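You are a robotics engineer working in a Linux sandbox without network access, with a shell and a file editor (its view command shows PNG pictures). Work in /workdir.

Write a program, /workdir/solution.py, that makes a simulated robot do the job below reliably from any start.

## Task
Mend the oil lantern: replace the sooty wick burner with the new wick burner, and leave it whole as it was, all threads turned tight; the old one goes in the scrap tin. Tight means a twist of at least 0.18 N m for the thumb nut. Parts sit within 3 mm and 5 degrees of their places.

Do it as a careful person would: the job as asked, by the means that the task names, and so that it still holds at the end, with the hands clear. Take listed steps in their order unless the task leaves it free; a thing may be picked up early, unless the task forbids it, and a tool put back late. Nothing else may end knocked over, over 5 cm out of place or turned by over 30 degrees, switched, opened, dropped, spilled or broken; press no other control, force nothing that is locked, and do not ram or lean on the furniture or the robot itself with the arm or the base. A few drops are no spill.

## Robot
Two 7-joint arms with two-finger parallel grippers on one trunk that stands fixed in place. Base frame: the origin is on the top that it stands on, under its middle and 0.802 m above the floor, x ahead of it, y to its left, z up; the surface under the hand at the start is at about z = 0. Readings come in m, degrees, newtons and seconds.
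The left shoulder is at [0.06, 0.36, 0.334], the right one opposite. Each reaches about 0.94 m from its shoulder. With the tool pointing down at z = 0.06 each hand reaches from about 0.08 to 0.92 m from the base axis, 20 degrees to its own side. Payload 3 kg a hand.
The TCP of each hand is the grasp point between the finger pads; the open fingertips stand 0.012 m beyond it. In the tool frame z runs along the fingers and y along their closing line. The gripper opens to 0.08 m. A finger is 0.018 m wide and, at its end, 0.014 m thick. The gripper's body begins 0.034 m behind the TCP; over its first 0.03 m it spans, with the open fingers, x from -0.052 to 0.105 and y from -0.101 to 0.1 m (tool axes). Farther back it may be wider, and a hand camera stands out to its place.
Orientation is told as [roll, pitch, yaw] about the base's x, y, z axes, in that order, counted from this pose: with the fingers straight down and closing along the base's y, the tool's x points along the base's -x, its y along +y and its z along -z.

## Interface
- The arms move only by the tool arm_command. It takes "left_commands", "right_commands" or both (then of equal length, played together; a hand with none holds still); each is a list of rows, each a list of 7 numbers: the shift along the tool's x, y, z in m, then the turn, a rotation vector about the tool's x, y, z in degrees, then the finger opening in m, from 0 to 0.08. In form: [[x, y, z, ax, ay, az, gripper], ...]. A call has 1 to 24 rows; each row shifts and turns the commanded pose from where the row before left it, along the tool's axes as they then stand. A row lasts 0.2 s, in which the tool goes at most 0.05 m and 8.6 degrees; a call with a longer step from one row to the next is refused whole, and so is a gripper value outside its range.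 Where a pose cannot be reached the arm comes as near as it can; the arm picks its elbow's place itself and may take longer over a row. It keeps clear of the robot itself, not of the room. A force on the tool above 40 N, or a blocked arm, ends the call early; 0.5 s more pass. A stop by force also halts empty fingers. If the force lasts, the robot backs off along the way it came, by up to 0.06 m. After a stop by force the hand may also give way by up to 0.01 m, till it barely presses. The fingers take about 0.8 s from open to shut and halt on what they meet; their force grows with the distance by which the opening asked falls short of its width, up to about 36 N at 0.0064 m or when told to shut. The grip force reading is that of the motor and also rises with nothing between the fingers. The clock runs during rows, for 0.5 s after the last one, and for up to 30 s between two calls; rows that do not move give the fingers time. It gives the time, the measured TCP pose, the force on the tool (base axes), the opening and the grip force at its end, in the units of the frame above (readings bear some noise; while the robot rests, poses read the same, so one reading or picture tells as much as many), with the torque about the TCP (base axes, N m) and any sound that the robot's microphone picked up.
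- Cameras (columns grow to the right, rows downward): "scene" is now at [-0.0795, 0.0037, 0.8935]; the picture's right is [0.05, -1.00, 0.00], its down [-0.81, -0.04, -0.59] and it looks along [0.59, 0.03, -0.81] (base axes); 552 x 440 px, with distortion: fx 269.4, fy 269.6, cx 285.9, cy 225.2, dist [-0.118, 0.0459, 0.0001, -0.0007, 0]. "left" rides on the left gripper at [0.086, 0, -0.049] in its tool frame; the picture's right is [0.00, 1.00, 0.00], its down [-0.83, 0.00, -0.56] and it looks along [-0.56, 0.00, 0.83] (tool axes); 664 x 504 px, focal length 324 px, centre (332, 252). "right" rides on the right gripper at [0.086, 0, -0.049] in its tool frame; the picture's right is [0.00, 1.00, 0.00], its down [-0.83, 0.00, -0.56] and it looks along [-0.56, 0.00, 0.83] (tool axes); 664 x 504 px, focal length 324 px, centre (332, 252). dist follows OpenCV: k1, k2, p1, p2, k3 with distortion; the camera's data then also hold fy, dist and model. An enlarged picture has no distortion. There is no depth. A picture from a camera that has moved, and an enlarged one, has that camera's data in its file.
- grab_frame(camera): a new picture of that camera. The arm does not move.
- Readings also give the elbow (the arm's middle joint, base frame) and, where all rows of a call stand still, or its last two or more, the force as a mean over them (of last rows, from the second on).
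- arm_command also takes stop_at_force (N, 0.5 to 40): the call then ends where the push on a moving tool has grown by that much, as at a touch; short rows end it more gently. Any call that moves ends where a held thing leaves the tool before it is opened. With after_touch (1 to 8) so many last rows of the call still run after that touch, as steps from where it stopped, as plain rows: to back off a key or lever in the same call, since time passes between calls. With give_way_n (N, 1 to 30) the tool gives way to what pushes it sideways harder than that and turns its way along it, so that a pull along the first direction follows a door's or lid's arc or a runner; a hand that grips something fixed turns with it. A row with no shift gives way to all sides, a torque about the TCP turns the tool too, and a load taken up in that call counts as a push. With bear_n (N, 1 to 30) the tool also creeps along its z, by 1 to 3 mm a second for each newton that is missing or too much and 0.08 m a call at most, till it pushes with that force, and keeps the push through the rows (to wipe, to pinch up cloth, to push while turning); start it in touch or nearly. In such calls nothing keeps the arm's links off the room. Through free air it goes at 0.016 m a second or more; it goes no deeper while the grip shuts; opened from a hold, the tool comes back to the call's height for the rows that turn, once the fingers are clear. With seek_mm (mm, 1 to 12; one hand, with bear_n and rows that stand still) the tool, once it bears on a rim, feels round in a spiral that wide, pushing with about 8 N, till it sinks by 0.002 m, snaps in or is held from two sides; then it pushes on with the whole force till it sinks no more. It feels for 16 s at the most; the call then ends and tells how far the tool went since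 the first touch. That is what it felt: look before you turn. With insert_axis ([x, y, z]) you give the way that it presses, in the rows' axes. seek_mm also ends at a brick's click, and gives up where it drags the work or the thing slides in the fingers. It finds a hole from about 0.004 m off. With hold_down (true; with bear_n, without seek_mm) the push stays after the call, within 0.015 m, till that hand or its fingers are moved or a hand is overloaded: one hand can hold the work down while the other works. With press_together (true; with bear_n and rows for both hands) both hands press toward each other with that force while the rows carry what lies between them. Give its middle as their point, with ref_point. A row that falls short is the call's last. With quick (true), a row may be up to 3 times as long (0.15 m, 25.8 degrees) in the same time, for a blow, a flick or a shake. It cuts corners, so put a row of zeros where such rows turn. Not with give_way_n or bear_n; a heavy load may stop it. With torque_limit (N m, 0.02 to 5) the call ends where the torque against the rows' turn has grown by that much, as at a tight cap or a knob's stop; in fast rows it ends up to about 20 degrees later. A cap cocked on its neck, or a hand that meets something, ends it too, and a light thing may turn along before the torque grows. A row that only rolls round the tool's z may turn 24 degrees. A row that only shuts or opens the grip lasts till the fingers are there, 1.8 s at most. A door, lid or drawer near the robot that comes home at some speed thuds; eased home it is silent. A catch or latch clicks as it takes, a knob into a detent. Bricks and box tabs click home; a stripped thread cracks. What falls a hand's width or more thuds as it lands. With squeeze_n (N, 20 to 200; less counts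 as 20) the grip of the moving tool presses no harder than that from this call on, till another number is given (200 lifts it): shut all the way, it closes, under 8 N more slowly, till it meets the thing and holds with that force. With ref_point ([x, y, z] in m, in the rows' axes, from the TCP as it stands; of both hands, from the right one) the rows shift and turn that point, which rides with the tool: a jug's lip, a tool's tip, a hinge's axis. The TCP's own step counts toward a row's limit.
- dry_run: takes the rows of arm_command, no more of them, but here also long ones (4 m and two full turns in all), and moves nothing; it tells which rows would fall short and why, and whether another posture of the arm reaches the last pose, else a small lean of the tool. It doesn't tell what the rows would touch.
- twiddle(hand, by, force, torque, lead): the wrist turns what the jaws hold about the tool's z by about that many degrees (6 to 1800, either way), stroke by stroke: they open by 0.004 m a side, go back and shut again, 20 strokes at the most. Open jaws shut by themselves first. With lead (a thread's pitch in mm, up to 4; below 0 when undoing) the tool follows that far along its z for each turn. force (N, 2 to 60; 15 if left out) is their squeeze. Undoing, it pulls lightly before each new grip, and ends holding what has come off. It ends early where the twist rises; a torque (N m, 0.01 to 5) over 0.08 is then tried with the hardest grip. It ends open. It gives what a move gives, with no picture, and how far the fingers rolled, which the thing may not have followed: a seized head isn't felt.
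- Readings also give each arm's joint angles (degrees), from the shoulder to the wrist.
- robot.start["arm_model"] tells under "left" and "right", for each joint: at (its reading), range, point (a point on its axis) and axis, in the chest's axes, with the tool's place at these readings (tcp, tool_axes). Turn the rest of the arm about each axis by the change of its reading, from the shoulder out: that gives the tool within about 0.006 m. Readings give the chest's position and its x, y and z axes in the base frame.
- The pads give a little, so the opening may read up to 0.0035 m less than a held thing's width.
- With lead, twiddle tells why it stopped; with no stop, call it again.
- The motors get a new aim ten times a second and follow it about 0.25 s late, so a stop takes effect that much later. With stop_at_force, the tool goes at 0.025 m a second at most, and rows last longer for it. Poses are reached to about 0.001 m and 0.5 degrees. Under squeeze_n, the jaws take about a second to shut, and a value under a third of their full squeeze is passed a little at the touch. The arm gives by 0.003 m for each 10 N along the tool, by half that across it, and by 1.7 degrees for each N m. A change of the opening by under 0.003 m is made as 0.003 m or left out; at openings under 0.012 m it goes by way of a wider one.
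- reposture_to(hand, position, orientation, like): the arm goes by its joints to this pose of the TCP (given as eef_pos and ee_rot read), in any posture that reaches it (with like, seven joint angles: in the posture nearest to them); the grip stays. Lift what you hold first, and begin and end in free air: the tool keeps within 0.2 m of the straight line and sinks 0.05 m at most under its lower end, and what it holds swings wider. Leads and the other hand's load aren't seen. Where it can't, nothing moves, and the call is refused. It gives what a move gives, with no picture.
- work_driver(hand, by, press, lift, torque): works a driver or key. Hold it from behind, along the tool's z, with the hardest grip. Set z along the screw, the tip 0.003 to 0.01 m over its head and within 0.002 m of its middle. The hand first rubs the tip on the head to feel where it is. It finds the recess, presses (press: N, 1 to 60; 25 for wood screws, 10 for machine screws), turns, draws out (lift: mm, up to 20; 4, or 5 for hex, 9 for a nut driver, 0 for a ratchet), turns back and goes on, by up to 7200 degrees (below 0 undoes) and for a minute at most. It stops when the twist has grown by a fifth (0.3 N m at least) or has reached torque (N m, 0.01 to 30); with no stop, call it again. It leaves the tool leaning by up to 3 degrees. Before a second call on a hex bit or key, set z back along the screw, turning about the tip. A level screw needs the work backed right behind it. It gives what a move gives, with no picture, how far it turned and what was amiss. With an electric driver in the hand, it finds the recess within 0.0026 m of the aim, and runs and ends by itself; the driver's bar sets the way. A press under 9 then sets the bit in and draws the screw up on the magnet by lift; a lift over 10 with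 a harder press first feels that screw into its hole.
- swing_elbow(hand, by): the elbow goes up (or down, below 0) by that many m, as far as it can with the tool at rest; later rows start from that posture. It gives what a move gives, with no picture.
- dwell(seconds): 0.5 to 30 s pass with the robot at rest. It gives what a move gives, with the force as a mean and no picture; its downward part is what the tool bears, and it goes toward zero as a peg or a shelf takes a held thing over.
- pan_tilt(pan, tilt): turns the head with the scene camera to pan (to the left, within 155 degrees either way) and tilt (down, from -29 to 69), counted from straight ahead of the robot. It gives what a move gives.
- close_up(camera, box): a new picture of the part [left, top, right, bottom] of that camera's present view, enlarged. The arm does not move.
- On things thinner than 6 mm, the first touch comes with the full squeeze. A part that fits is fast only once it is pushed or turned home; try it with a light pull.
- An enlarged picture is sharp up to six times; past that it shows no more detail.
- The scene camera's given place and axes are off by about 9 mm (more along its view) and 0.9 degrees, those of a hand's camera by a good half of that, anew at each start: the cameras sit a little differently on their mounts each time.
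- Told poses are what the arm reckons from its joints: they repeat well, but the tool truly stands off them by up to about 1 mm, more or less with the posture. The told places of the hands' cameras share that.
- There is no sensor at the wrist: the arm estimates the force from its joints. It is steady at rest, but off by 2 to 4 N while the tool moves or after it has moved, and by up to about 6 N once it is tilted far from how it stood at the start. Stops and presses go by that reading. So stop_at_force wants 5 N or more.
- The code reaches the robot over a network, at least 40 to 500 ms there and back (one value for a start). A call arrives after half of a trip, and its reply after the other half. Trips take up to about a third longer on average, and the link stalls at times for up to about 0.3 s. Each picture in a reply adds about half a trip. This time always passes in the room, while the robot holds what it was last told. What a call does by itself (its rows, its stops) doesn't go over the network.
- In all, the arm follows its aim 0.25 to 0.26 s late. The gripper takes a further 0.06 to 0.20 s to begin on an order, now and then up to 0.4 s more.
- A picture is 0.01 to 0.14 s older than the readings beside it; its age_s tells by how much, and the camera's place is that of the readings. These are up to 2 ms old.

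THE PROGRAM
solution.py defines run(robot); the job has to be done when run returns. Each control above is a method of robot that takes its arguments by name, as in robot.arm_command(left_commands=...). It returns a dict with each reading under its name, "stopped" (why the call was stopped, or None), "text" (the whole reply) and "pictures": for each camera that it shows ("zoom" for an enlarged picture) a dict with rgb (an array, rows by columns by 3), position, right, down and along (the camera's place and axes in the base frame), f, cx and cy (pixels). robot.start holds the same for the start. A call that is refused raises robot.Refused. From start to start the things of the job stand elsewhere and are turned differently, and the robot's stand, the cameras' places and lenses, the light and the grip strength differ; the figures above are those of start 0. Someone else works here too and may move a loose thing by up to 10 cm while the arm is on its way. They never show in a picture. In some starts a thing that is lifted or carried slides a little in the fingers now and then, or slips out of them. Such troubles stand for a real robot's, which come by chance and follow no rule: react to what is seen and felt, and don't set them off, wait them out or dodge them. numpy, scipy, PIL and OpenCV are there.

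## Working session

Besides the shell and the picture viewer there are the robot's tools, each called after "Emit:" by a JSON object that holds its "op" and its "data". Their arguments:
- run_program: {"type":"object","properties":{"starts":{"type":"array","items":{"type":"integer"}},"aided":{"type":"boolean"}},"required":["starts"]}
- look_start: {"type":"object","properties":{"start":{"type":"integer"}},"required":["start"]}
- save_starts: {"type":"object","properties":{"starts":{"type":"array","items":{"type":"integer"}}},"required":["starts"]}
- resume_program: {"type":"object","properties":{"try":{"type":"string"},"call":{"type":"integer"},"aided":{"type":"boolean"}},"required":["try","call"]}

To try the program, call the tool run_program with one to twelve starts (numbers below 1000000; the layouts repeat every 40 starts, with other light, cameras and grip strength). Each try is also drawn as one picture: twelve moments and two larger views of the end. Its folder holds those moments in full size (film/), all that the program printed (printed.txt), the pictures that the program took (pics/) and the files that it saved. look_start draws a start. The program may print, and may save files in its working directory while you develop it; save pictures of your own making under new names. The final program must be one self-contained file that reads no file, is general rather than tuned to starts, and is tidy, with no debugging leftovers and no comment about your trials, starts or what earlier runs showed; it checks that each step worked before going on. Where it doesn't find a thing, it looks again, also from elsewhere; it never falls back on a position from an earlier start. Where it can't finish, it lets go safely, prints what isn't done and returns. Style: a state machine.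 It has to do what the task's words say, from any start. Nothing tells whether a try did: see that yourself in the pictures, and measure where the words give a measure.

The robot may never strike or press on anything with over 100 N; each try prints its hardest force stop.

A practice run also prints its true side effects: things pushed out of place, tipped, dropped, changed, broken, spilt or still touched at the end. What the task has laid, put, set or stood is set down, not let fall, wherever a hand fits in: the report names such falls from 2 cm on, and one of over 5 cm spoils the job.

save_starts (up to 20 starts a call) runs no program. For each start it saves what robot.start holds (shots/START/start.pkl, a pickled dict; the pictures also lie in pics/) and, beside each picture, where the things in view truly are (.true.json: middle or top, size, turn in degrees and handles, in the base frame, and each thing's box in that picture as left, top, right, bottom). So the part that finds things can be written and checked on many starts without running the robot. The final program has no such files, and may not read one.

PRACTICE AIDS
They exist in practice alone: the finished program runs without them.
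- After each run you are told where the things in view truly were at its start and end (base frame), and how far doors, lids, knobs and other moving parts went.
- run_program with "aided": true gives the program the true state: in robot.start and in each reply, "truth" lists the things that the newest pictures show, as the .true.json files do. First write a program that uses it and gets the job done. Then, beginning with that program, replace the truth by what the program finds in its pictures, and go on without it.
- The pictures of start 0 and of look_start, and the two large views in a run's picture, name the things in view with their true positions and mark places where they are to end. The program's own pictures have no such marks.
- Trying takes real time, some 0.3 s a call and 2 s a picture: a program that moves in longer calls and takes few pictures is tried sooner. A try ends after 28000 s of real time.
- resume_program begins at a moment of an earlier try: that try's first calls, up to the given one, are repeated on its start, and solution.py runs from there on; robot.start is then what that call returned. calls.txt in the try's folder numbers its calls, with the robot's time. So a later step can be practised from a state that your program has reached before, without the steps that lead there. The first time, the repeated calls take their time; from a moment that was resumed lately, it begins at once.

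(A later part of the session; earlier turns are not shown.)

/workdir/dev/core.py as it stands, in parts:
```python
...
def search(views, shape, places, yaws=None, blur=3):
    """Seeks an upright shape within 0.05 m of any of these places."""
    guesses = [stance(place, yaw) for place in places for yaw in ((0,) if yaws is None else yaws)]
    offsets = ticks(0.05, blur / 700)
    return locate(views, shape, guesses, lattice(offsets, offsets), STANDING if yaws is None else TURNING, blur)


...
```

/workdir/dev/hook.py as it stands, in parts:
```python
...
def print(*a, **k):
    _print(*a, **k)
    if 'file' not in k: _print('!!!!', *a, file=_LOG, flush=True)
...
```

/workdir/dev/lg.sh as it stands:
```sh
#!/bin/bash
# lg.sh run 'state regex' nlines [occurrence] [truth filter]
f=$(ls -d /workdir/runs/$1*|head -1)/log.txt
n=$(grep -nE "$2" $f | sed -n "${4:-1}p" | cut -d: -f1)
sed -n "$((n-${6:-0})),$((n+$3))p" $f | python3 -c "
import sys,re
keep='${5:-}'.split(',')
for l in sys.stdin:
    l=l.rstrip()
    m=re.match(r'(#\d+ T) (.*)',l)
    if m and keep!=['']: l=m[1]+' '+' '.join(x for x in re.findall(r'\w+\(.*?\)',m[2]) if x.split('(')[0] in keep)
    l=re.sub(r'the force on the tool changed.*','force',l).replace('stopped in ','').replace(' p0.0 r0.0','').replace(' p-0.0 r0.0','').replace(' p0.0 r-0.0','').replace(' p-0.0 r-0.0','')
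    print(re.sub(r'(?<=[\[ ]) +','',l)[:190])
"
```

```bash
cd /workdir/dev; ./lg.sh 037_start5 'TESTDROP' 50 1 n,L 10 | sed 's/ J[-0-9,]*//; s/ Tz[-0-9.]*//' | cut -c1-165
```

```text
 [40] see_lantern.fit [117] (557.7,-54.3,10.0) y107.2 q0.78 0.1s
#118 209s r 9r (573.0,-103.7,182.0) y107.0 e[-0.4 0.1 0.1] [0.1 0.1 -0. ] F[-0.9 0.1 -0.1] w24.6/0
#119 T L(558,-55,10 y107) n(573,-104,166 y165) n(543,-5,155 y107)
 [41] <genexpr>.fit [119] (558.1,-55.0,10.0) y107.2 q0.85 0.0s
 [42] <genexpr>.fit [119] (558.4,-56.2,14.0) y105.7 q0.36 0.0s
#120 212s r 10r (572.8,-103.6,192.1) y107.1 e[-0.4 0.3 -0.3] [0. 0.1 -0. ] F[-1.4 -0.1 -0.9] w24.6/0 stop12
#121 214s r 7r (572.6,-103.4,213.1) y107.1 p0.1 r0.0 e[0.2 0. 0.3] [-0.1 0. -0. ] F[-0.1 0.1 -0.8] w24.6/0
#122 215s r 2r (572.7,-103.4,213.3) y107.0 p0.1 r0.0 e[0.1 0. 0. ] [0.1 0. -0. ] F[-0.1 0.3 -0.4] w45.6/46
#123 217s r 5r (572.7,-103.4,243.3) y107.0 p0.1 r0.0 e[-0.1 -0.1 -0.2] [-0. 0. -0.] F[-0.8 0.1 0.3] w45.6/46
#124 218s r 2r (572.6,-103.4,243.2) y107.0 p0.1 r0.0 e[-0.1 -0.1 -0.2] [0.1 0. -0. ] F[-0.8 0.2 0.3] w0.0/0
TESTDROP first thumb nut 0.5277673662966477
!!!! UNSCREW: the first thumb nut slipped out of the fingers
== NEXT_TASK first thumb nut t=218 call 124
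#125 220s r 2r (572.5,-103.5,243.0) y107.1 p0.1 r0.0 e[0. 0. -0.1] [0. 0. 0.] F[-0.7 0.1 0.3] w36.1/36
== HUNT first thumb nut t=220 call 125
#126 223s r 16r (556.7,-77.9,235.1) y24.3 e[-0. 0.5 0.5] [-0. 0.1 -0. ] F[-0.5 0.5 0.1] w36.1/36
#127 227s r 16r (540.9,-52.3,227.2) y-58.4 e[0.2 -0.1 0.1] [0.1 -0.1 0. ] F[-0.3 0.5 0. ] w36.1/36
#128 T L(558,-55,10 y107) n(573,-104,161 y165) n(543,-5,155 y107)
#129 232s r 19r (535.0,-150.4,227.2) y51.6 e[-0.2 0.2 0.5] [-0.4 -0.1 0.2] F[-0.8 -0.1 0.4] w36.1/36
#130 T L(558,-55,10 y107) n(573,-104,161 y165) n(543,-5,155 y107)
#131 236s r 19r (629.2,-122.3,227.2) y161.6 e[0. 0.2 0. ] [-0.1 -0.2 0.3] F[-1.5 0.7 0. ] w36.1/36
#132 T L(558,-55,10 y107) n(573,-104,161 y165) n(543,-5,155 y107)
 [43] see_fallen.locate [128, 130, 132] (572.9,-104.2,161.3) y-2.5 p0.3 r0.0 q0.88 5.9s tilt0 head-11 mid[573. -104. 169.]
== NEXT_TASK first thumb nut t=236 call 132
== UNSCREW first thumb nut t=236 call 132
#133 246s r 18r (573.0,-104.0,227.2) y62.2 e[0.2 0.3 -0.5] [0.1 -0.1 0.1] F[-1.3 0.3 0.4] w36.1/36
#134 T L(558,-55,10 y107) n(573,-104,161 y165) n(543,-5,155 y107)
 [44] see_lantern.fit [134] (557.8,-54.5,10.0) y107.0 q0.92 0.1s
#135 T L(558,-55,10 y107) n(573,-104,161 y165) n(543,-5,155 y107)
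 [45] see_lantern.fit [135] (557.7,-54.5,10.0) y107.0 q0.92 0.1s
 [46] see_seated.fit [135] (572.8,-104.6,161.9) y107.0 q0.86 0.0s
#136 250s r 14r (572.8,-104.7,178.8) y62.0 e[-0.2 -0. 0.2] [0.4 -0.1 0.1] F[-1.5 0.7 0.4] w36.1/36 stop8
#137 T L(558,-55,10 y107) n(573,-104,161 y165) n(543,-5,155 y107)
 [47] see_lantern.fit [137] (557.8,-55.0,10.0) y106.8 q0.81 0.1s
 [48] see_seated.fit [137] (573.1,-104.3,161.4) y106.8 q0.80 0.0s
#138 251s r 2r (573.1,-104.2,178.4) y61.8 e[0.4 -0.8 -0. ] [0.1 -0.1 0.1] F[-1.6 0.3 0.2] w36.1/36
#139 253s r 2r (573.3,-104.6,178.4) y61.9 e[0.1 -0.2 -0. ] [-0.2 -0.1 0.1] F[-2.2 1.1 0.5] w23.8/0 sque200
#140 256s r 12r (573.3,-104.6,178.4) y61.9 e[0.4 -0.5 0.5] [-0.3 0. -0. ] F[-0.7 -0.4 0.6] w35.8/36
#141 257s r 2r (573.3,-104.6,178.4) y61.9 e[-1.1 0.6 -0.1] [-0.1 0.1 -0.1] F[-4.8 -0.5 1.7] w24.4/0 sque200
#142 260s r 12r (573.3,-104.6,178.4) y61.9 e[-0. 0.1 -0.5] [-0.3 0. -0.2] F[-0.4 0.7 0.2] w35.8/36
#143 T L(540,-145,10 y-129) n(572,-104,161 y-69) n(508,-186,155 y-129)
 [49] see_lantern.fit [143] (557.6,-54.4,10.0) y106.1 q0.41 0.1s
 [50] see_lantern.locate [143] (559.9,-53.7,10.0) y103.5 q0.41 0.6s
 [51] see_seated.fit [143] (572.2,-103.9,161.2) y103.5 q0.89 0.0s
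#144 262s r 2r (572.2,-103.9,178.2) y58.5 e[-0.2 0.6 -0.5] [-0.1 -0. -0.2] F[0.1 0.4 -0.2] w35.8/36
#145 264s r 2r (572.1,-103.6,178.0) y58.4 p0.0 r-0.1 e[0.3 0.4 -0.4] [-0. -0. -0.1] F[2.4 1.1 -0.4] w24.6/0 sque200
#146 266s r 11r (572.1,-103.6,178.0) y58.4 p0.0 r-0.1 e[-0.2 -0.2 0.4] [-0.4 -0. -0.1] F[-1.3 0. 1.4] w36.1/36
#147 268s r 2r (572.1,-103.6,178.0) y58.4 p0.0 r-0.1 e[0.2 -0.4 0.5] [-0.3 -0. -0.2] F[0.2 -0.8 1.3] w24.4/0 sque200
#148 271s r 11r (572.1,-103.6,178.0) y58.4 p0.0 r-0.1 e[0.1 -0.6 -0.3] [-0.2 -0. 0.1] F[-0.8 -0.9 -0.1] w35.8/36
#149 T L(624,-92,10 y13) n(573,-104,161 y73) n(674,-80,155 y13)
 [52] see_lantern.fit [149] (556.6,-54.7,10.0) y108.5 q0.34 0.1s
 [53] see_lantern.locate [149] (565.7,-52.5,10.0) y98.1 q0.38 0.6s
 [54] see_seated.fit [149] (572.9,-104.1,161.3) y98.1 q0.81 0.0s
#150 273s r 5r (572.9,-104.1,178.3) y53.1 e[0. -0.5 0. ] [0. 0. -0.] F[-0.5 -0.5 0.4] w35.8/36
#151 274s r 2r (572.9,-104.4,178.3) y53.1 e[-0.2 -0.1 0. ] [0.1 0. 0.1] F[-1.4 0.1 0.6] w24.6/0 sque200
#152 277s r 11r (572.9,-104.4,178.3) y53.1 e[0.3 -0.3 -0.4] [-0.3 0. -0. ] F[-0.4 -0.2 -0.2] w35.8/36
#153 279s r 2r (572.9,-104.4,178.3) y53.1 e[-0.1 0.1 -0.6] [-0.2 0. -0. ] F[-2.6 -0.4 -0.1] w24.6/0 sque200
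#154 282s r 11r (572.9,-104.4,178.3) y53.1 e[0.4 -0. -0.3] [-0.4 0.2 -0. ] F[0.3 0.6 -0.2] w35.8/36
#155 T L(526,-77,10 y151) n(572,-102,161 y-149) n(480,-52,155 y151)
 [55] see_lantern.fit [155] (564.0,-50.8,10.0) y98.0 q0.35 0.1s
 [56] see_lantern.locate [155] (564.2,-50.7,10.0) y97.7 q0.35 0.7s
```

```bash
cd /workdir/dev; N=14 python3 rc.py 037 | cut -c1-150; python3 ch.py 037 | cut -c1-120
```

```text
--- 037_start1
TESTDROP second thumb nut 0.21512003293715687
UNSCREW: the second thumb nut slipped out of the fingers #229 at [711, -128, 232]
    [80] q0.89 5.6s tilt0 head-51 mid[ 711. -129. 169.] T n(763,-358,10 y55) n(711,-129,161 y115)
TAKE_OFF: the lantern is not where it was #277 at [679, -173, 228]
   FIND_LANTERN@278
TESTDROP sooty burner 0.22542672054035634
TAKE_OFF: the sooty burner slipped out of the fingers #324 at [747, -166, 214]
    [108] q0.79 4.3s tilt1 head-87 mid[ 748. -165. 73.] T old(748,-166,50 y145)
TESTDROP new burner 0.570016616265458
FIT: the new burner slipped out of the fingers #366 at [747, -166, 214]
    [117] q0.66 4.4s tilt1 head-102 mid[ 748. -166. 73.] T new(748,-166,50 y120)
   FIND_LANTERN@785
   FIND_LANTERN@805
   FIND_LANTERN@825
--- 037_start2
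TESTDROP first thumb nut 0.45290246327979344
UNSCREW: the first thumb nut slipped out of the fingers #124 at [711, -183, 241]
    [43] q0.88 5.8s tilt1 head-112 mid[ 711. -183. 169.] T n(711,-183,161 y127) n(748,-86,155 y69)
UNSCREW: the lantern is not where it was #147 at [710, -183, 178]
   FIND_LANTERN@149
UNSCREW: the lantern is not where it was #177 at [709, -182, 179]
   FIND_LANTERN@179
UNSCREW: the lantern is not where it was #201 at [710, -181, 178]
   FIND_LANTERN@203
UNSCREW: the lantern is not where it was #227 at [708, -182, 178]
   FIND_LANTERN@229
UNSCREW: the lantern is not where it was #276 at [758, -272, 226]
   FIND_LANTERN@277
UNSCREW: cannot make out the second thumb nut on its seat #287 at [708, -181, 228]
--- 037_start3
TESTDROP chimney 0.8198185075844674
FIT: the chimney slipped out of the fingers #308 at [674, -103, 282]
    [95] q0.15 19.0s tilt91 head146 mid[571. -24. 37.] T ch(505,11,0 y69 t90)
    [96] q0.55 44.6s tilt91 head-22 mid[505. 12. 37.] T ch(505,11,0 y69 t90)
    [97] q0.51 14.5s tilt91 head159 mid[505. 11. 37.] T ch(505,11,0 y69 t90)
   RETRIEVE@328
   STAND_UP@336
    [98] q0.55 18.4s tilt91 head32 mid[509. 41. 36.] T ch(508,42,-1 y-58 t90)
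   RETRIEVE@351
   STAND_UP@359
    [99] q0.49 13.9s tilt91 head-141 mid[498. 54. 37.] T ch(498,54,4 y-50 t90)
   RETRIEVE@372
   STAND_UP@381
    [100] q0.51 15.0s tilt90 head42 mid[509. 42. 36.] T ch(508,43,4 y-48 t90)
--- 037_start4
TESTDROP first thumb nut 0.6981493353231774
UNSCREW: the first thumb nut slipped out of the fingers #124 at [565, -132, 250]
    [43] q0.94 5.8s tilt0 head-88 mid[ 565. -132. 169.] T n(565,-133,161 y160) n(535,-33,155 y107)
UNSCREW: the lantern is not where it was #172 at [541, -30, 227]
   FIND_LANTERN@173
UNSCREW: cannot make out the second thumb nut on its seat #180 at [560, -131, 227]
    [71] q0.92 4.7s tilt1 head-20 mid[ 469. -180. 163.] T n(700,-259,10 y-179) n(469,-180,155 y-152)
   RETRIEVE@188
   #196 RETRIEVE  J13,-4,12,147,1,37,44  stopped in row 3 : the force on the tool passed its limi
RETRIEVE: the hand was stopped on its way #196 at [466, -179, 188]
   STAND_UP@198
   #201 STAND_UP  J-8,22,-7,108,3,48,-3  stopped in row 6 : the force on the tool passed its limi
STAND_UP: the hand was stopped on its way #202 at [670, -520, 231]
   STAND_UP@202
--- 037_start5
TESTDROP first thumb nut 0.5277673662966477
UNSCREW: the first thumb nut slipped out of the fingers #124 at [572, -104, 243]
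    [43] q0.88 5.9s tilt0 head-11 mid[ 573. -104. 169.] T n(573,-104,161 y165) n(543,-5,155 y107)
UNSCREW: the lantern is not where it was #154 at [573, -104, 178]
   FIND_LANTERN@156
PARK: the hand was stopped on its way #201 at [574, -104, 234]
PARK: the hand was stopped on its way #207 at [574, -103, 234]
PARK: the hand was stopped on its way #213 at [574, -104, 234]
PARK: the hand was stopped on its way #219 at [573, -104, 234]
PARK: the hand was stopped on its way #225 at [573, -103, 233]
PARK: the hand was stopped on its way #231 at [573, -103, 233]
PARK: the hand was stopped on its way #237 at [574, -103, 233]
PARK: the hand was stopped on its way #243 at [574, -103, 234]
PARK: the hand was stopped on its way #249 at [575, -103, 234]
--- 037_start6
TESTDROP second thumb nut 0.6922646732437268
UNSCREW: the second thumb nut slipped out of the fingers #217 at [647, -30, 250]
    [76] q0.91 6.7s tilt0 head-136 mid[647. -31. 169.] T n(711,-272,10 y-123) n(648,-31,161 y-50)
TAKE_OFF: the lantern is not where it was #268 at [628, -80, 227]
   FIND_LANTERN@269
TESTDROP first thumb nut 0.10069634806170633
FIT: the first thumb nut slipped out of the fingers #402 at [745, -66, 259]
    [128] q0.88 7.1s tilt1 head-88 mid[745. -65. 169.] T n(745,-65,161 y-103) n(701,-352,10 y-38)
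TESTDROP second thumb nut 0.5937041167634654
FIT: the second thumb nut slipped out of the fingers #581 at [651, -27, 240]
    [177] q0.90 7.5s tilt0 head18 mid[652. -28. 169.] T n(747,-72,155 y-147) n(653,-28,161 y-18)
   FIND_LANTERN@751
   FIND_LANTERN@771
   FIND_LANTERN@791
--- 037_start7
TESTDROP first thumb nut 0.7931414136790612
UNSCREW: the first thumb nut slipped out of the fingers #124 at [585, -120, 254]
    [44] q0.68 5.8s tilt90 head55 mid[ 595. -110. 168.] T n(595,-110,150 y145 t90) n(659,-47,155 y46)
   RETRIEVE@131
   STAND_UP@137
STAND_UP: the first thumb nut slipped out of the fingers #138 at [652, -289, 233]
    [45] q0.80 5.3s tilt177 head85 mid[ 579. -334. 18.] T n(580,-335,10 y-22 t180) n(659,-47,155 y46)
   RETRIEVE@146
   STAND_UP@154
    [46] q0.69 5.6s tilt92 head102 mid[ 759. -171. 22.] T n(759,-172,10 y14 t90) n(659,-47,155 y46)
   RETRIEVE@167
   #172 RETRIEVE  J25,56,-12,80,14,46,-93 sque200 the right forearm leant on something, up to 5 N
   #173 RETRIEVE  J26,50,-12,82,12,49,-93 stop12 the right forearm leant on something, up to 6 N
   STAND_UP@174
--- 037_start8
TESTDROP first thumb nut 0.9670669312110493
UNSCREW: the first thumb nut slipped out of the fingers #118 at [572, -106, 261]
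    [41] q0.93 5.8s tilt1 head-91 mid[ 572. -105. 169.] T n(573,-105,161 y-45) n(594,-3,155 y78)
UNSCREW: the lantern is not where it was #141 at [571, -106, 178]
   FIND_LANTERN@143
TAKE_OFF: the lantern is not where it was #289 at [597, -164, 228]
   FIND_LANTERN@290
TESTDROP new burner 0.8892863739758774
FIT: the new burner slipped out of the fingers #360 at [617, -97, 214]
    [125] q0.70 6.0s tilt1 head-33 mid[617. -97. 73.] T new(618,-97,50 y-3)
PICK_UP: the fingers did not close on the first thumb nut #419 at [697, 18, 27]
   RETRIEVE@424
   STAND_UP@432
    [140] q0.84 5.6s tilt2 head30 mid[ 723. -533. 18.] T n(736,-302,10 y136) n(724,-533,10 y-79)
037_start1 2 chE [-0.5  0. ] z 0.5 t [] LE [-0.4  0.1] rel [-0.1 -0.1] found at [  0.1 -11.3] g [  0.3  -0.1 -91.2] q 0.
037_start3 2 chE [ 1.3 -0.1] z -0.9 t [180.] LE [-0.3 -0.6] rel [1.6 0.6] found at [  0.5 -10.8] g [ -2.2  -0.1 -91.9] q
037_start6 2 chE [0.3 0.4] z 0.0 t [] LE [0.1 0.1] rel [0.2 0.3] found at [ -0.  -10.5] g [ -0.7   0.3 -90.8] q 0.78 0.7
037_start7 2 chE [1.  0.4] z -0.3 t [] LE [0.3 0.9] rel [ 0.7 -0.5] found at [  0.2 -10.9] g [ -2.2   0.3 -91. ] q 0.47 
037_start8 2 chE [-0.1 -0.1] z 0.4 t [1.] LE [-0.5  0.5] rel [ 0.4 -0.6] found at [ -0.1 -11.5] g [  0.4   0.1 -90.9] q 
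```

```bash
cd /workdir/dev; F="sed s/.Tz[-0-9.]*//"; ./lg.sh 037_start5 'PARK: the hand' 0 1 n,L 14 | $F | cut -c1-175; echo; ./lg.sh 037_start3 '== RETRIEVE' 150 1 ch | grep -E "==|!!|see_|sque|stop5|T ch" | grep -v NEXT | uniq -s 5 | $F | cut -c1-150 | head -48
```

```text
 [73] see_lantern.locate [191] (558.9,-54.7,10.0) y105.8 q0.57 0.8s
#192 375s r 9r (573.3,-103.4,182.5) y-81.7 p-0.0 r0.1 e[0.2 0.5 -0. ] [-0. 0.3 -0.1] F[-0.5 -0.8 0.1] w23.8/0 J-45,75,90,116,-76,83,-209
#193 T L(587,-154,10 y-75) n(573,-103,164 y-13) n(600,-204,155 y-75)
 [74] <genexpr>.fit [193] (560.3,-54.3,10.0) y104.6 q0.22 0.1s
 [75] <genexpr>.fit [193] (559.1,-54.6,14.0) y104.9 q0.16 0.1s
#194 378s r 10r (573.4,-103.2,192.5) y-81.7 p0.1 r0.0 e[-0. -0.1 -0.2] [-0. 0.2 -0. ] F[-0.2 -0.8 0.1] w23.8/0 J-45,76,91,115,-77,85,-209 stop12
#195 380s r 9r (573.4,-103.2,233.9) y-81.7 p0.2 r0.0 e[0. -0.3 0.3] [-0. 0.1 -0. ] F[-0.8 -1.5 -1.4] w23.8/0 J-45,78,97,114,-76,91,-209
== PARK first thumb nut t=380 call 195
#196 381s r 21r (713.6,-394.0,233.8) y-2.9 p0.4 r-0.1 e[-138.3 285.6 0.5] [-77.5 -0.3 0.2] F[-1.2 0.1 -0.1] w23.8/0 J-41,99,108,113,-91,110,-209
#197 382s r 20r (713.6,-394.0,233.9) y-2.9 p0.4 r-0.1 e[-138.6 284.8 -0. ] [-77.5 -0.2 0.2] F[-1. 0.2 -0.3] w23.8/0 J-41,99,108,114,-91,110,-209
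#198 383s r 20r (713.6,-394.0,233.8) y-2.9 p0.4 r-0.1 e[-138.9 284. 1.1] [-77.5 -0.2 0.2] F[-0.6 0. -0.3] w23.8/0 J-41,99,108,114,-91,110,-209
#199 384s r 20r (713.6,-394.1,233.8) y-2.9 p0.4 r-0.1 e[-139.9 283.4 0.9] [-77.5 -0.2 0.2] F[-1. 0.1 -0.2] w23.8/0 J-41,99,108,114,-91,110,-209
#200 384s r 20r (713.6,-394.1,233.8) y-2.9 p0.4 r-0.1 e[-139.9 282.8 0.6] [-77.5 -0.2 0.2] F[-1.3 0.1 -0.5] w23.8/0 J-41,99,108,114,-91,110,-209
#201 386s r 5r (573.4,-103.3,234.0) y-81.7 p0.3 r0.0 e[0.2 -0.4 0.1] [0.4 -0.4 -0. ] F[-1.8 -0.9 -0.1] w23.8/0 J-42,92,104,113,-86,104,-207
!!!! PARK: the hand was stopped on its way

== RETRIEVE chimney t=690 call 328
#333 718s r 2r (466.7,25.9,37.1) y168.8 e[-0. 0.2 0.1] [0. -0. 0.] F[-1.1 1.1 1. ] w57.7/0 J-16,58,59,118,-70,51,-83 sque20
== STAND_UP chimney t=729 call 336
#340 746s r 15r (538.8,70.2,29.5) y42.0 p-0.0 r-0.1 e[0.4 0.2 8.1] [0.1 0. -0.1] F[-0.2 1.7 1.4] w57.0/0 J5,52,40,101,-47,45,28 stop5 row 12 : force
== HUNT chimney t=750 call 342
#347 T ch(508,42,-1 y-58 t90)
 [98] see_fallen.locate [347, 349, 351] (466.7,14.6,37.1) y122.4 p2.1 r90.9 q0.55 18.4s tilt91 head32 mid[509. 41. 36.]
== RETRIEVE chimney t=771 call 351
#356 805s r 2r (543.5,63.0,35.7) y32.3 p0.0 r-0.1 e[-0.1 -0.2 0. ] [-0. -0. -0.2] F[-1.1 2.1 -0.8] w54.9/0 J21,44,21,104,-25,37,25 sque20
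== STAND_UP chimney t=817 call 359
#363 830s r 15r (538.6,69.8,29.0) y42.0 p-0.0 r-0.1 e[-0. 0.3 6.6] [0. 0. -0.] F[-0.1 0.7 0.2] w54.9/0 J21,45,22,103,-26,37,16 stop5 row 12 : force
== HUNT chimney t=834 call 365
#368 T ch(498,54,4 y-50 t90)
 [99] see_fallen.locate [368, 370, 372] (536.7,85.4,37.4) y-50.6 p5.7 r90.5 q0.49 13.9s tilt91 head-141 mid[498. 54. 37.]
== RETRIEVE chimney t=849 call 372
#378 881s r 2r (529.7,79.8,37.2) y39.4 p-0.0 r-0.1 e[-0.1 0.2 -0.2] [0. 0. -0.] F[-1.7 -0.3 0.8] w55.3/0 J33,42,10,104,-13,35,12 sque20
== STAND_UP chimney t=892 call 381
#385 906s r 15r (538.7,70.0,29.6) y41.8 p-0.0 r0.1 e[0.1 -0.2 7.3] [-0.1 0. 0.1] F[-0.3 1.2 1.4] w55.3/0 J31,42,11,104,-12,35,8 stop5 row 12 : force
== HUNT chimney t=910 call 387
#390 T ch(508,43,4 y-48 t90)
 [100] see_fallen.locate [390, 392, 394] (472.3,8.5,36.1) y132.4 p12.0 r90.2 q0.51 15.0s tilt90 head42 mid[509. 42. 36.]
== RETRIEVE chimney t=925 call 394
#399 956s r 2r (539.8,70.0,36.1) y42.4 e[0.2 0.4 0.1] [-0.3 0. 0.1] F[-0.7 0.5 -0.8] w54.9/0 J43,42,-1,104,1,34,-1 sque20
== STAND_UP chimney t=967 call 402
#406 980s r 15r (538.9,69.5,29.2) y42.0 p0.1 r-0.2 e[0.3 -0.3 6.9] [0.1 0.1 -0.1] F[-1.8 -0.3 1.4] w54.9/0 J43,42,-1,104,0,34,-0 stop5 row 12 : force
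== HUNT chimney t=984 call 408
#411 T ch(507,41,4 y-48 t90)
 [101] see_fallen.locate [411, 413, 415] (470.9,7.6,35.7) y131.8 p-8.9 r89.4 q0.57 15.9s tilt89 head42 mid[508. 41. 36.]
== RETRIEVE chimney t=999 call 415
#420 1031s r 2r (538.7,68.0,36.6) y41.6 p-0.1 r0.0 e[-0.2 0.1 0.1] [-0.1 -0.1 0.1] F[-1.4 0.4 -0.3] w54.9/0 J53,42,-12,104,14,34,-9 sque20
== STAND_UP chimney t=1042 call 423
#427 1055s r 15r (538.8,69.9,29.8) y41.8 e[0.6 -0.2 7.2] [-0.2 0. 0.2] F[-0.5 1.5 -0.5] w54.9/0 J54,43,-12,104,15,35,-9 stop5 row 12 : force
== HUNT chimney t=1059 call 429
#432 T ch(508,42,4 y-48 t90)
 [102] see_fallen.locate [432, 434, 436] (546.7,75.0,37.1) y-48.4 p-1.7 r91.4 q0.57 14.8s tilt91 head-138 mid[509. 42. 36.]
== RETRIEVE chimney t=1073 call 436
#441 1101s r 2r (540.3,69.0,36.8) y221.6 p-15.0 r0.1 e[0.2 0.1 -0. ] [-0. -0.1 0.1] F[-1.3 2.6 0.2] w55.3/0 J46,48,-5,89,4,58,-182 sque20
== STAND_UP chimney t=1113 call 444
```

```bash
cd /workdir/dev; ./lg.sh 037_start7 '== RETRIEVE' 190 3 n | grep -E "==|!!|see_|sque|stop5|leant|limit|blocked|reach" | grep -v NEXT | sed 's/.Tz[-0-9.]*//' | cut -c1-185 | head -50; python3 - <<'E'
import glob,re,numpy as np
Q=[]
for d in glob.glob('/workdir/runs/03[146]*'):
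    L=open(d+'/log.txt').read().split('\n')
    for i,l in enumerate(L):
        if 'see_lantern.fit' in l:
            q=float(re.search(r'q(\S+)',l)[1])
            if 'see_lantern.locate' in L[i+1]: q=max(q,float(re.search(r'q(\S+)',L[i+1])[1]))
            Q.append((q,d[-11:],l.split('[')[2].split(']')[0]))
Q.sort();print(len(Q),Q[:25],np.percentile([q[0] for q in Q],[1,5,50]))
E
```

```text
== RETRIEVE first thumb nut t=367 call 167
#172 388s r 2r (756.9,-162.1,26.3) y102.2 e[0.4 -0.1 0.5] [-0. 0.4 -0.1] F[-1. 1.3 0.1] w24.4/0 J25,56,-12,80,14,46,-93 sque200 the right forearm leant on something, up to 5 N
#173 392s r 21r (756.8,-162.2,76.3) y102.2 e[0.1 0.2 -0.1] [-0. 0.4 0. ] F[-0.4 1.9 -2.7] w24.4/0 J26,50,-12,82,12,49,-93 stop12 the right forearm leant on something, up to 6 N
== STAND_UP first thumb nut t=397 call 174
#178 413s r 15r (755.1,-499.8,19.1) y138.6 p-3.0 r0.0 e[0.5 0.4 8.6] [-0.1 -0.1 0.1] F[-1. 0.7 1. ] w24.4/0 J-3,54,-11,82,14,48,-158 stop5 row 11 : force
== HUNT first thumb nut t=417 call 180
 [47] see_fallen.locate [184, 186, 188] (767.6,-509.2,22.6) y229.5 p-0.7 r90.3 q0.63 4.4s tilt90 head139 mid[762. -504. 23.]
== RETRIEVE first thumb nut t=438 call 188
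#194 463s r 2r (754.6,-497.9,27.2) y-40.5 p-32.8 r0.1 e[-0.3 0.1 -0.9] [0.1 0.2 0.2] F[-0.3 1.9 1.2] w24.6/0 J24,59,-32,102,41,2,11 sque200
!!!! RETRIEVE: the first thumb nut slipped out of the fingers
== HUNT first thumb nut t=484 call 200
 [48] see_fallen.locate [202, 204, 206] (692.1,-532.3,27.4) y58.6 p1.4 r127.1 q0.49 4.4s tilt127 head-32 mid[697. -536. 23.]
== RETRIEVE first thumb nut t=498 call 206
#211 516s r 2r (703.4,-539.5,25.3) y147.7 e[-0.1 -0.2 0.1] [0.2 0. -0.1] F[-0.1 0.6 1.6] w24.5/0 J-40,51,27,96,-32,41,-145 sque200
== STAND_UP first thumb nut t=526 call 213
#218 546s r 15r (755.3,-279.0,20.8) y-83.5 p36.0 r-0.1 e[0.5 -0.5 6.9] [-0.1 -0.1 -0.1] F[1.4 1.2 0.9] w24.4/0 J-11,57,14,81,30,54,60 stop5 row 13 : force
== HUNT first thumb nut t=550 call 220
 [49] see_fallen.locate [223, 225, 227] (756.8,-289.4,25.3) y121.7 p-0.7 r177.1 q0.88 6.0s tilt177 head46 mid[757. -289. 18.]
== RETRIEVE first thumb nut t=564 call 227
#233 591s r 2r (757.3,-288.6,26.2) y-44.5 p-32.9 r-0.0 e[0.1 0. -0.1] [-0.2 0. 0. ] F[-1. 2.7 -0.3] w24.6/0 J31,52,-26,100,-31,16,90 sque200
== STAND_UP first thumb nut t=600 call 235
#239 615s r 15r (755.2,-499.0,17.2) y-101.2 p57.0 r0.2 e[0.2 -0.2 11.9] [0. -0.1 0.1] F[2. 1.7 1.2] w24.6/0 J-24,65,1,68,57,76,48 stop5 row 8 : force
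#240 616s r 9r (755.2,-499.3,16.9) y-101.2 p57.0 r0.2 e[0.4 0.1 11.8] [-0.3 -0.4 -0. ] F[1.8 1.7 0.4] w24.6/0 J-24,65,0,68,57,75,48 stop5 row 3 : force
== HUNT first thumb nut t=620 call 242
#243 622s r 9r (755.3,-499.2,227.2) y-101.3 p57.0 r0.2 e[-0.1 0.3 -5.4] [-0. -0.1 -0.1] F[2.6 -1.5 -0.3] w35.6/36 J-25,44,0,77,55,83,57 the right wrist leant on something, up to 10 N 
#244 627s r 21r (755.3,-499.2,61.7) y-101.3 p56.9 r0.2 e[-0. -0.1 -0.1] [-0. -0. -0.1] F[2.5 0.5 2. ] w35.6/36 J-25,61,2,71,56,76,49 the right wrist leant on something, up to 6 N
!!!! HUNT: the hand was stopped on its way
#245 631s r 21r (755.3,-499.3,227.2) y-101.3 p56.9 r0.1 e[-0.3 0.3 -24.4] [0. 0. 0.] F[2.4 1.3 -0.7] w35.6/36 J-25,46,1,77,55,82,56 the right wrist leant on something, up to 12 N | ro
#247 640s r 21r (754.9,-499.5,227.2) y-101.3 p56.9 r0.1 e[0.3 0.2 -25.6] [0. 0. 0.] F[1.7 2. -0.1] w35.6/36 J-26,46,2,77,54,81,56 the right wrist leant on something, up to 11 N | row 
#249 649s r 21r (754.4,-498.8,227.3) y-101.3 p56.9 r0.1 e[0.7 0.3 0.1] [0.1 0. -0. ] F[1.1 1. -1.3] w35.6/36 J-26,44,3,77,53,82,58 the right wrist leant on something, up to 8 N
== HUNT first thumb nut t=649 call 249
 [50] see_fallen.locate [251, 253, 255] (755.1,-497.8,22.3) y169.6 p0.6 r89.6 q0.76 3.8s tilt90 head80 mid[756. -490. 22.]
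== RETRIEVE first thumb nut t=662 call 255
#260 679s r 2r (758.2,-481.4,27.0) y79.6 p0.1 r0.0 e[0. -0.4 0.2] [0. 0.1 -0. ] F[0.2 2.1 1.5] w24.4/0 J-17,53,9,85,-10,43,-84 sque200
== STAND_UP first thumb nut t=689 call 262
!!!! STAND_UP: the first thumb nut slipped out of the fingers
== HUNT first thumb nut t=704 call 267
 [51] see_fallen.locate [270, 272, 274] (681.8,-523.6,22.6) y197.5 p-0.5 r89.8 q0.74 4.8s tilt90 head108 mid[679. -516. 23.]
== RETRIEVE first thumb nut t=722 call 274
#280 747s r 2r (676.7,-507.3,27.4) y-72.5 p-33.1 r0.1 e[0.3 0. -0.3] [0.2 0.2 -0.4] F[-2.2 2.4 0.1] w24.6/0 J24,49,-36,114,-22,15,95 sque200
== STAND_UP first thumb nut t=757 call 282
!!!! STAND_UP: the first thumb nut slipped out of the fingers
== HUNT first thumb nut t=761 call 284
 [52] see_fallen.locate [286, 288, 290] (665.3,-428.5,25.3) y-89.2 p-0.4 r177.4 q0.80 4.9s tilt177 head-171 mid[665. -429. 18.]
== RETRIEVE first thumb nut t=773 call 290
#295 795s r 2r (664.7,-428.8,26.4) y8.6 p-33.0 r-0.0 e[0.1 -0.1 -0.1] [-0.4 0. 0. ] F[1.8 1.5 1.1] w24.6/0 J0,40,-1,110,120,6,-127 sque200
!!!! RETRIEVE: the first thumb nut slipped out of the fingers
== HUNT first thumb nut t=807 call 299
 [53] see_fallen.locate [301, 303, 305] (637.7,-432.6,25.4) y91.1 p-0.7 r-179.2 q0.79 6.3s tilt179 head141 mid[638. -433. 18.]
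== RETRIEVE first thumb nut t=821 call 305
1709 [(0.54, '031_start23', '95'), (0.54, '034_start25', '89'), (0.55, '031_start23', '29'), (0.55, '034_start26', '95'), (0.56, '031_start14', '556'), (0.56, '031_start20', '475'), (0.56, '031_start20', '557'), (0.56, '036_start32', '637'), (0.56, '036_start32', '677'), (0.56, '036_start34', '624'), (0.56, '036_start38', '456'), (0.57, '031_start13', '531'), (0.57, '031_start14', '508'), (0.57, '031_start15', '478'), (0.57, '031_start23', '558'), (0.57, '031_start24', '511'), (0.57, '036_start33', '584'), (0.57, '036_start34', '664'), (0.57, '036_start36', '707'), (0.57, '036_start36', '792'), (0.57, '036_start39', '702'), (0.58, '031_start14', '71'), (0.58, '031_start20', '451'), (0.58, '031_start21', '200'), (0.58, '036_start32', '661')] [0.57 0.62 0.76]
```

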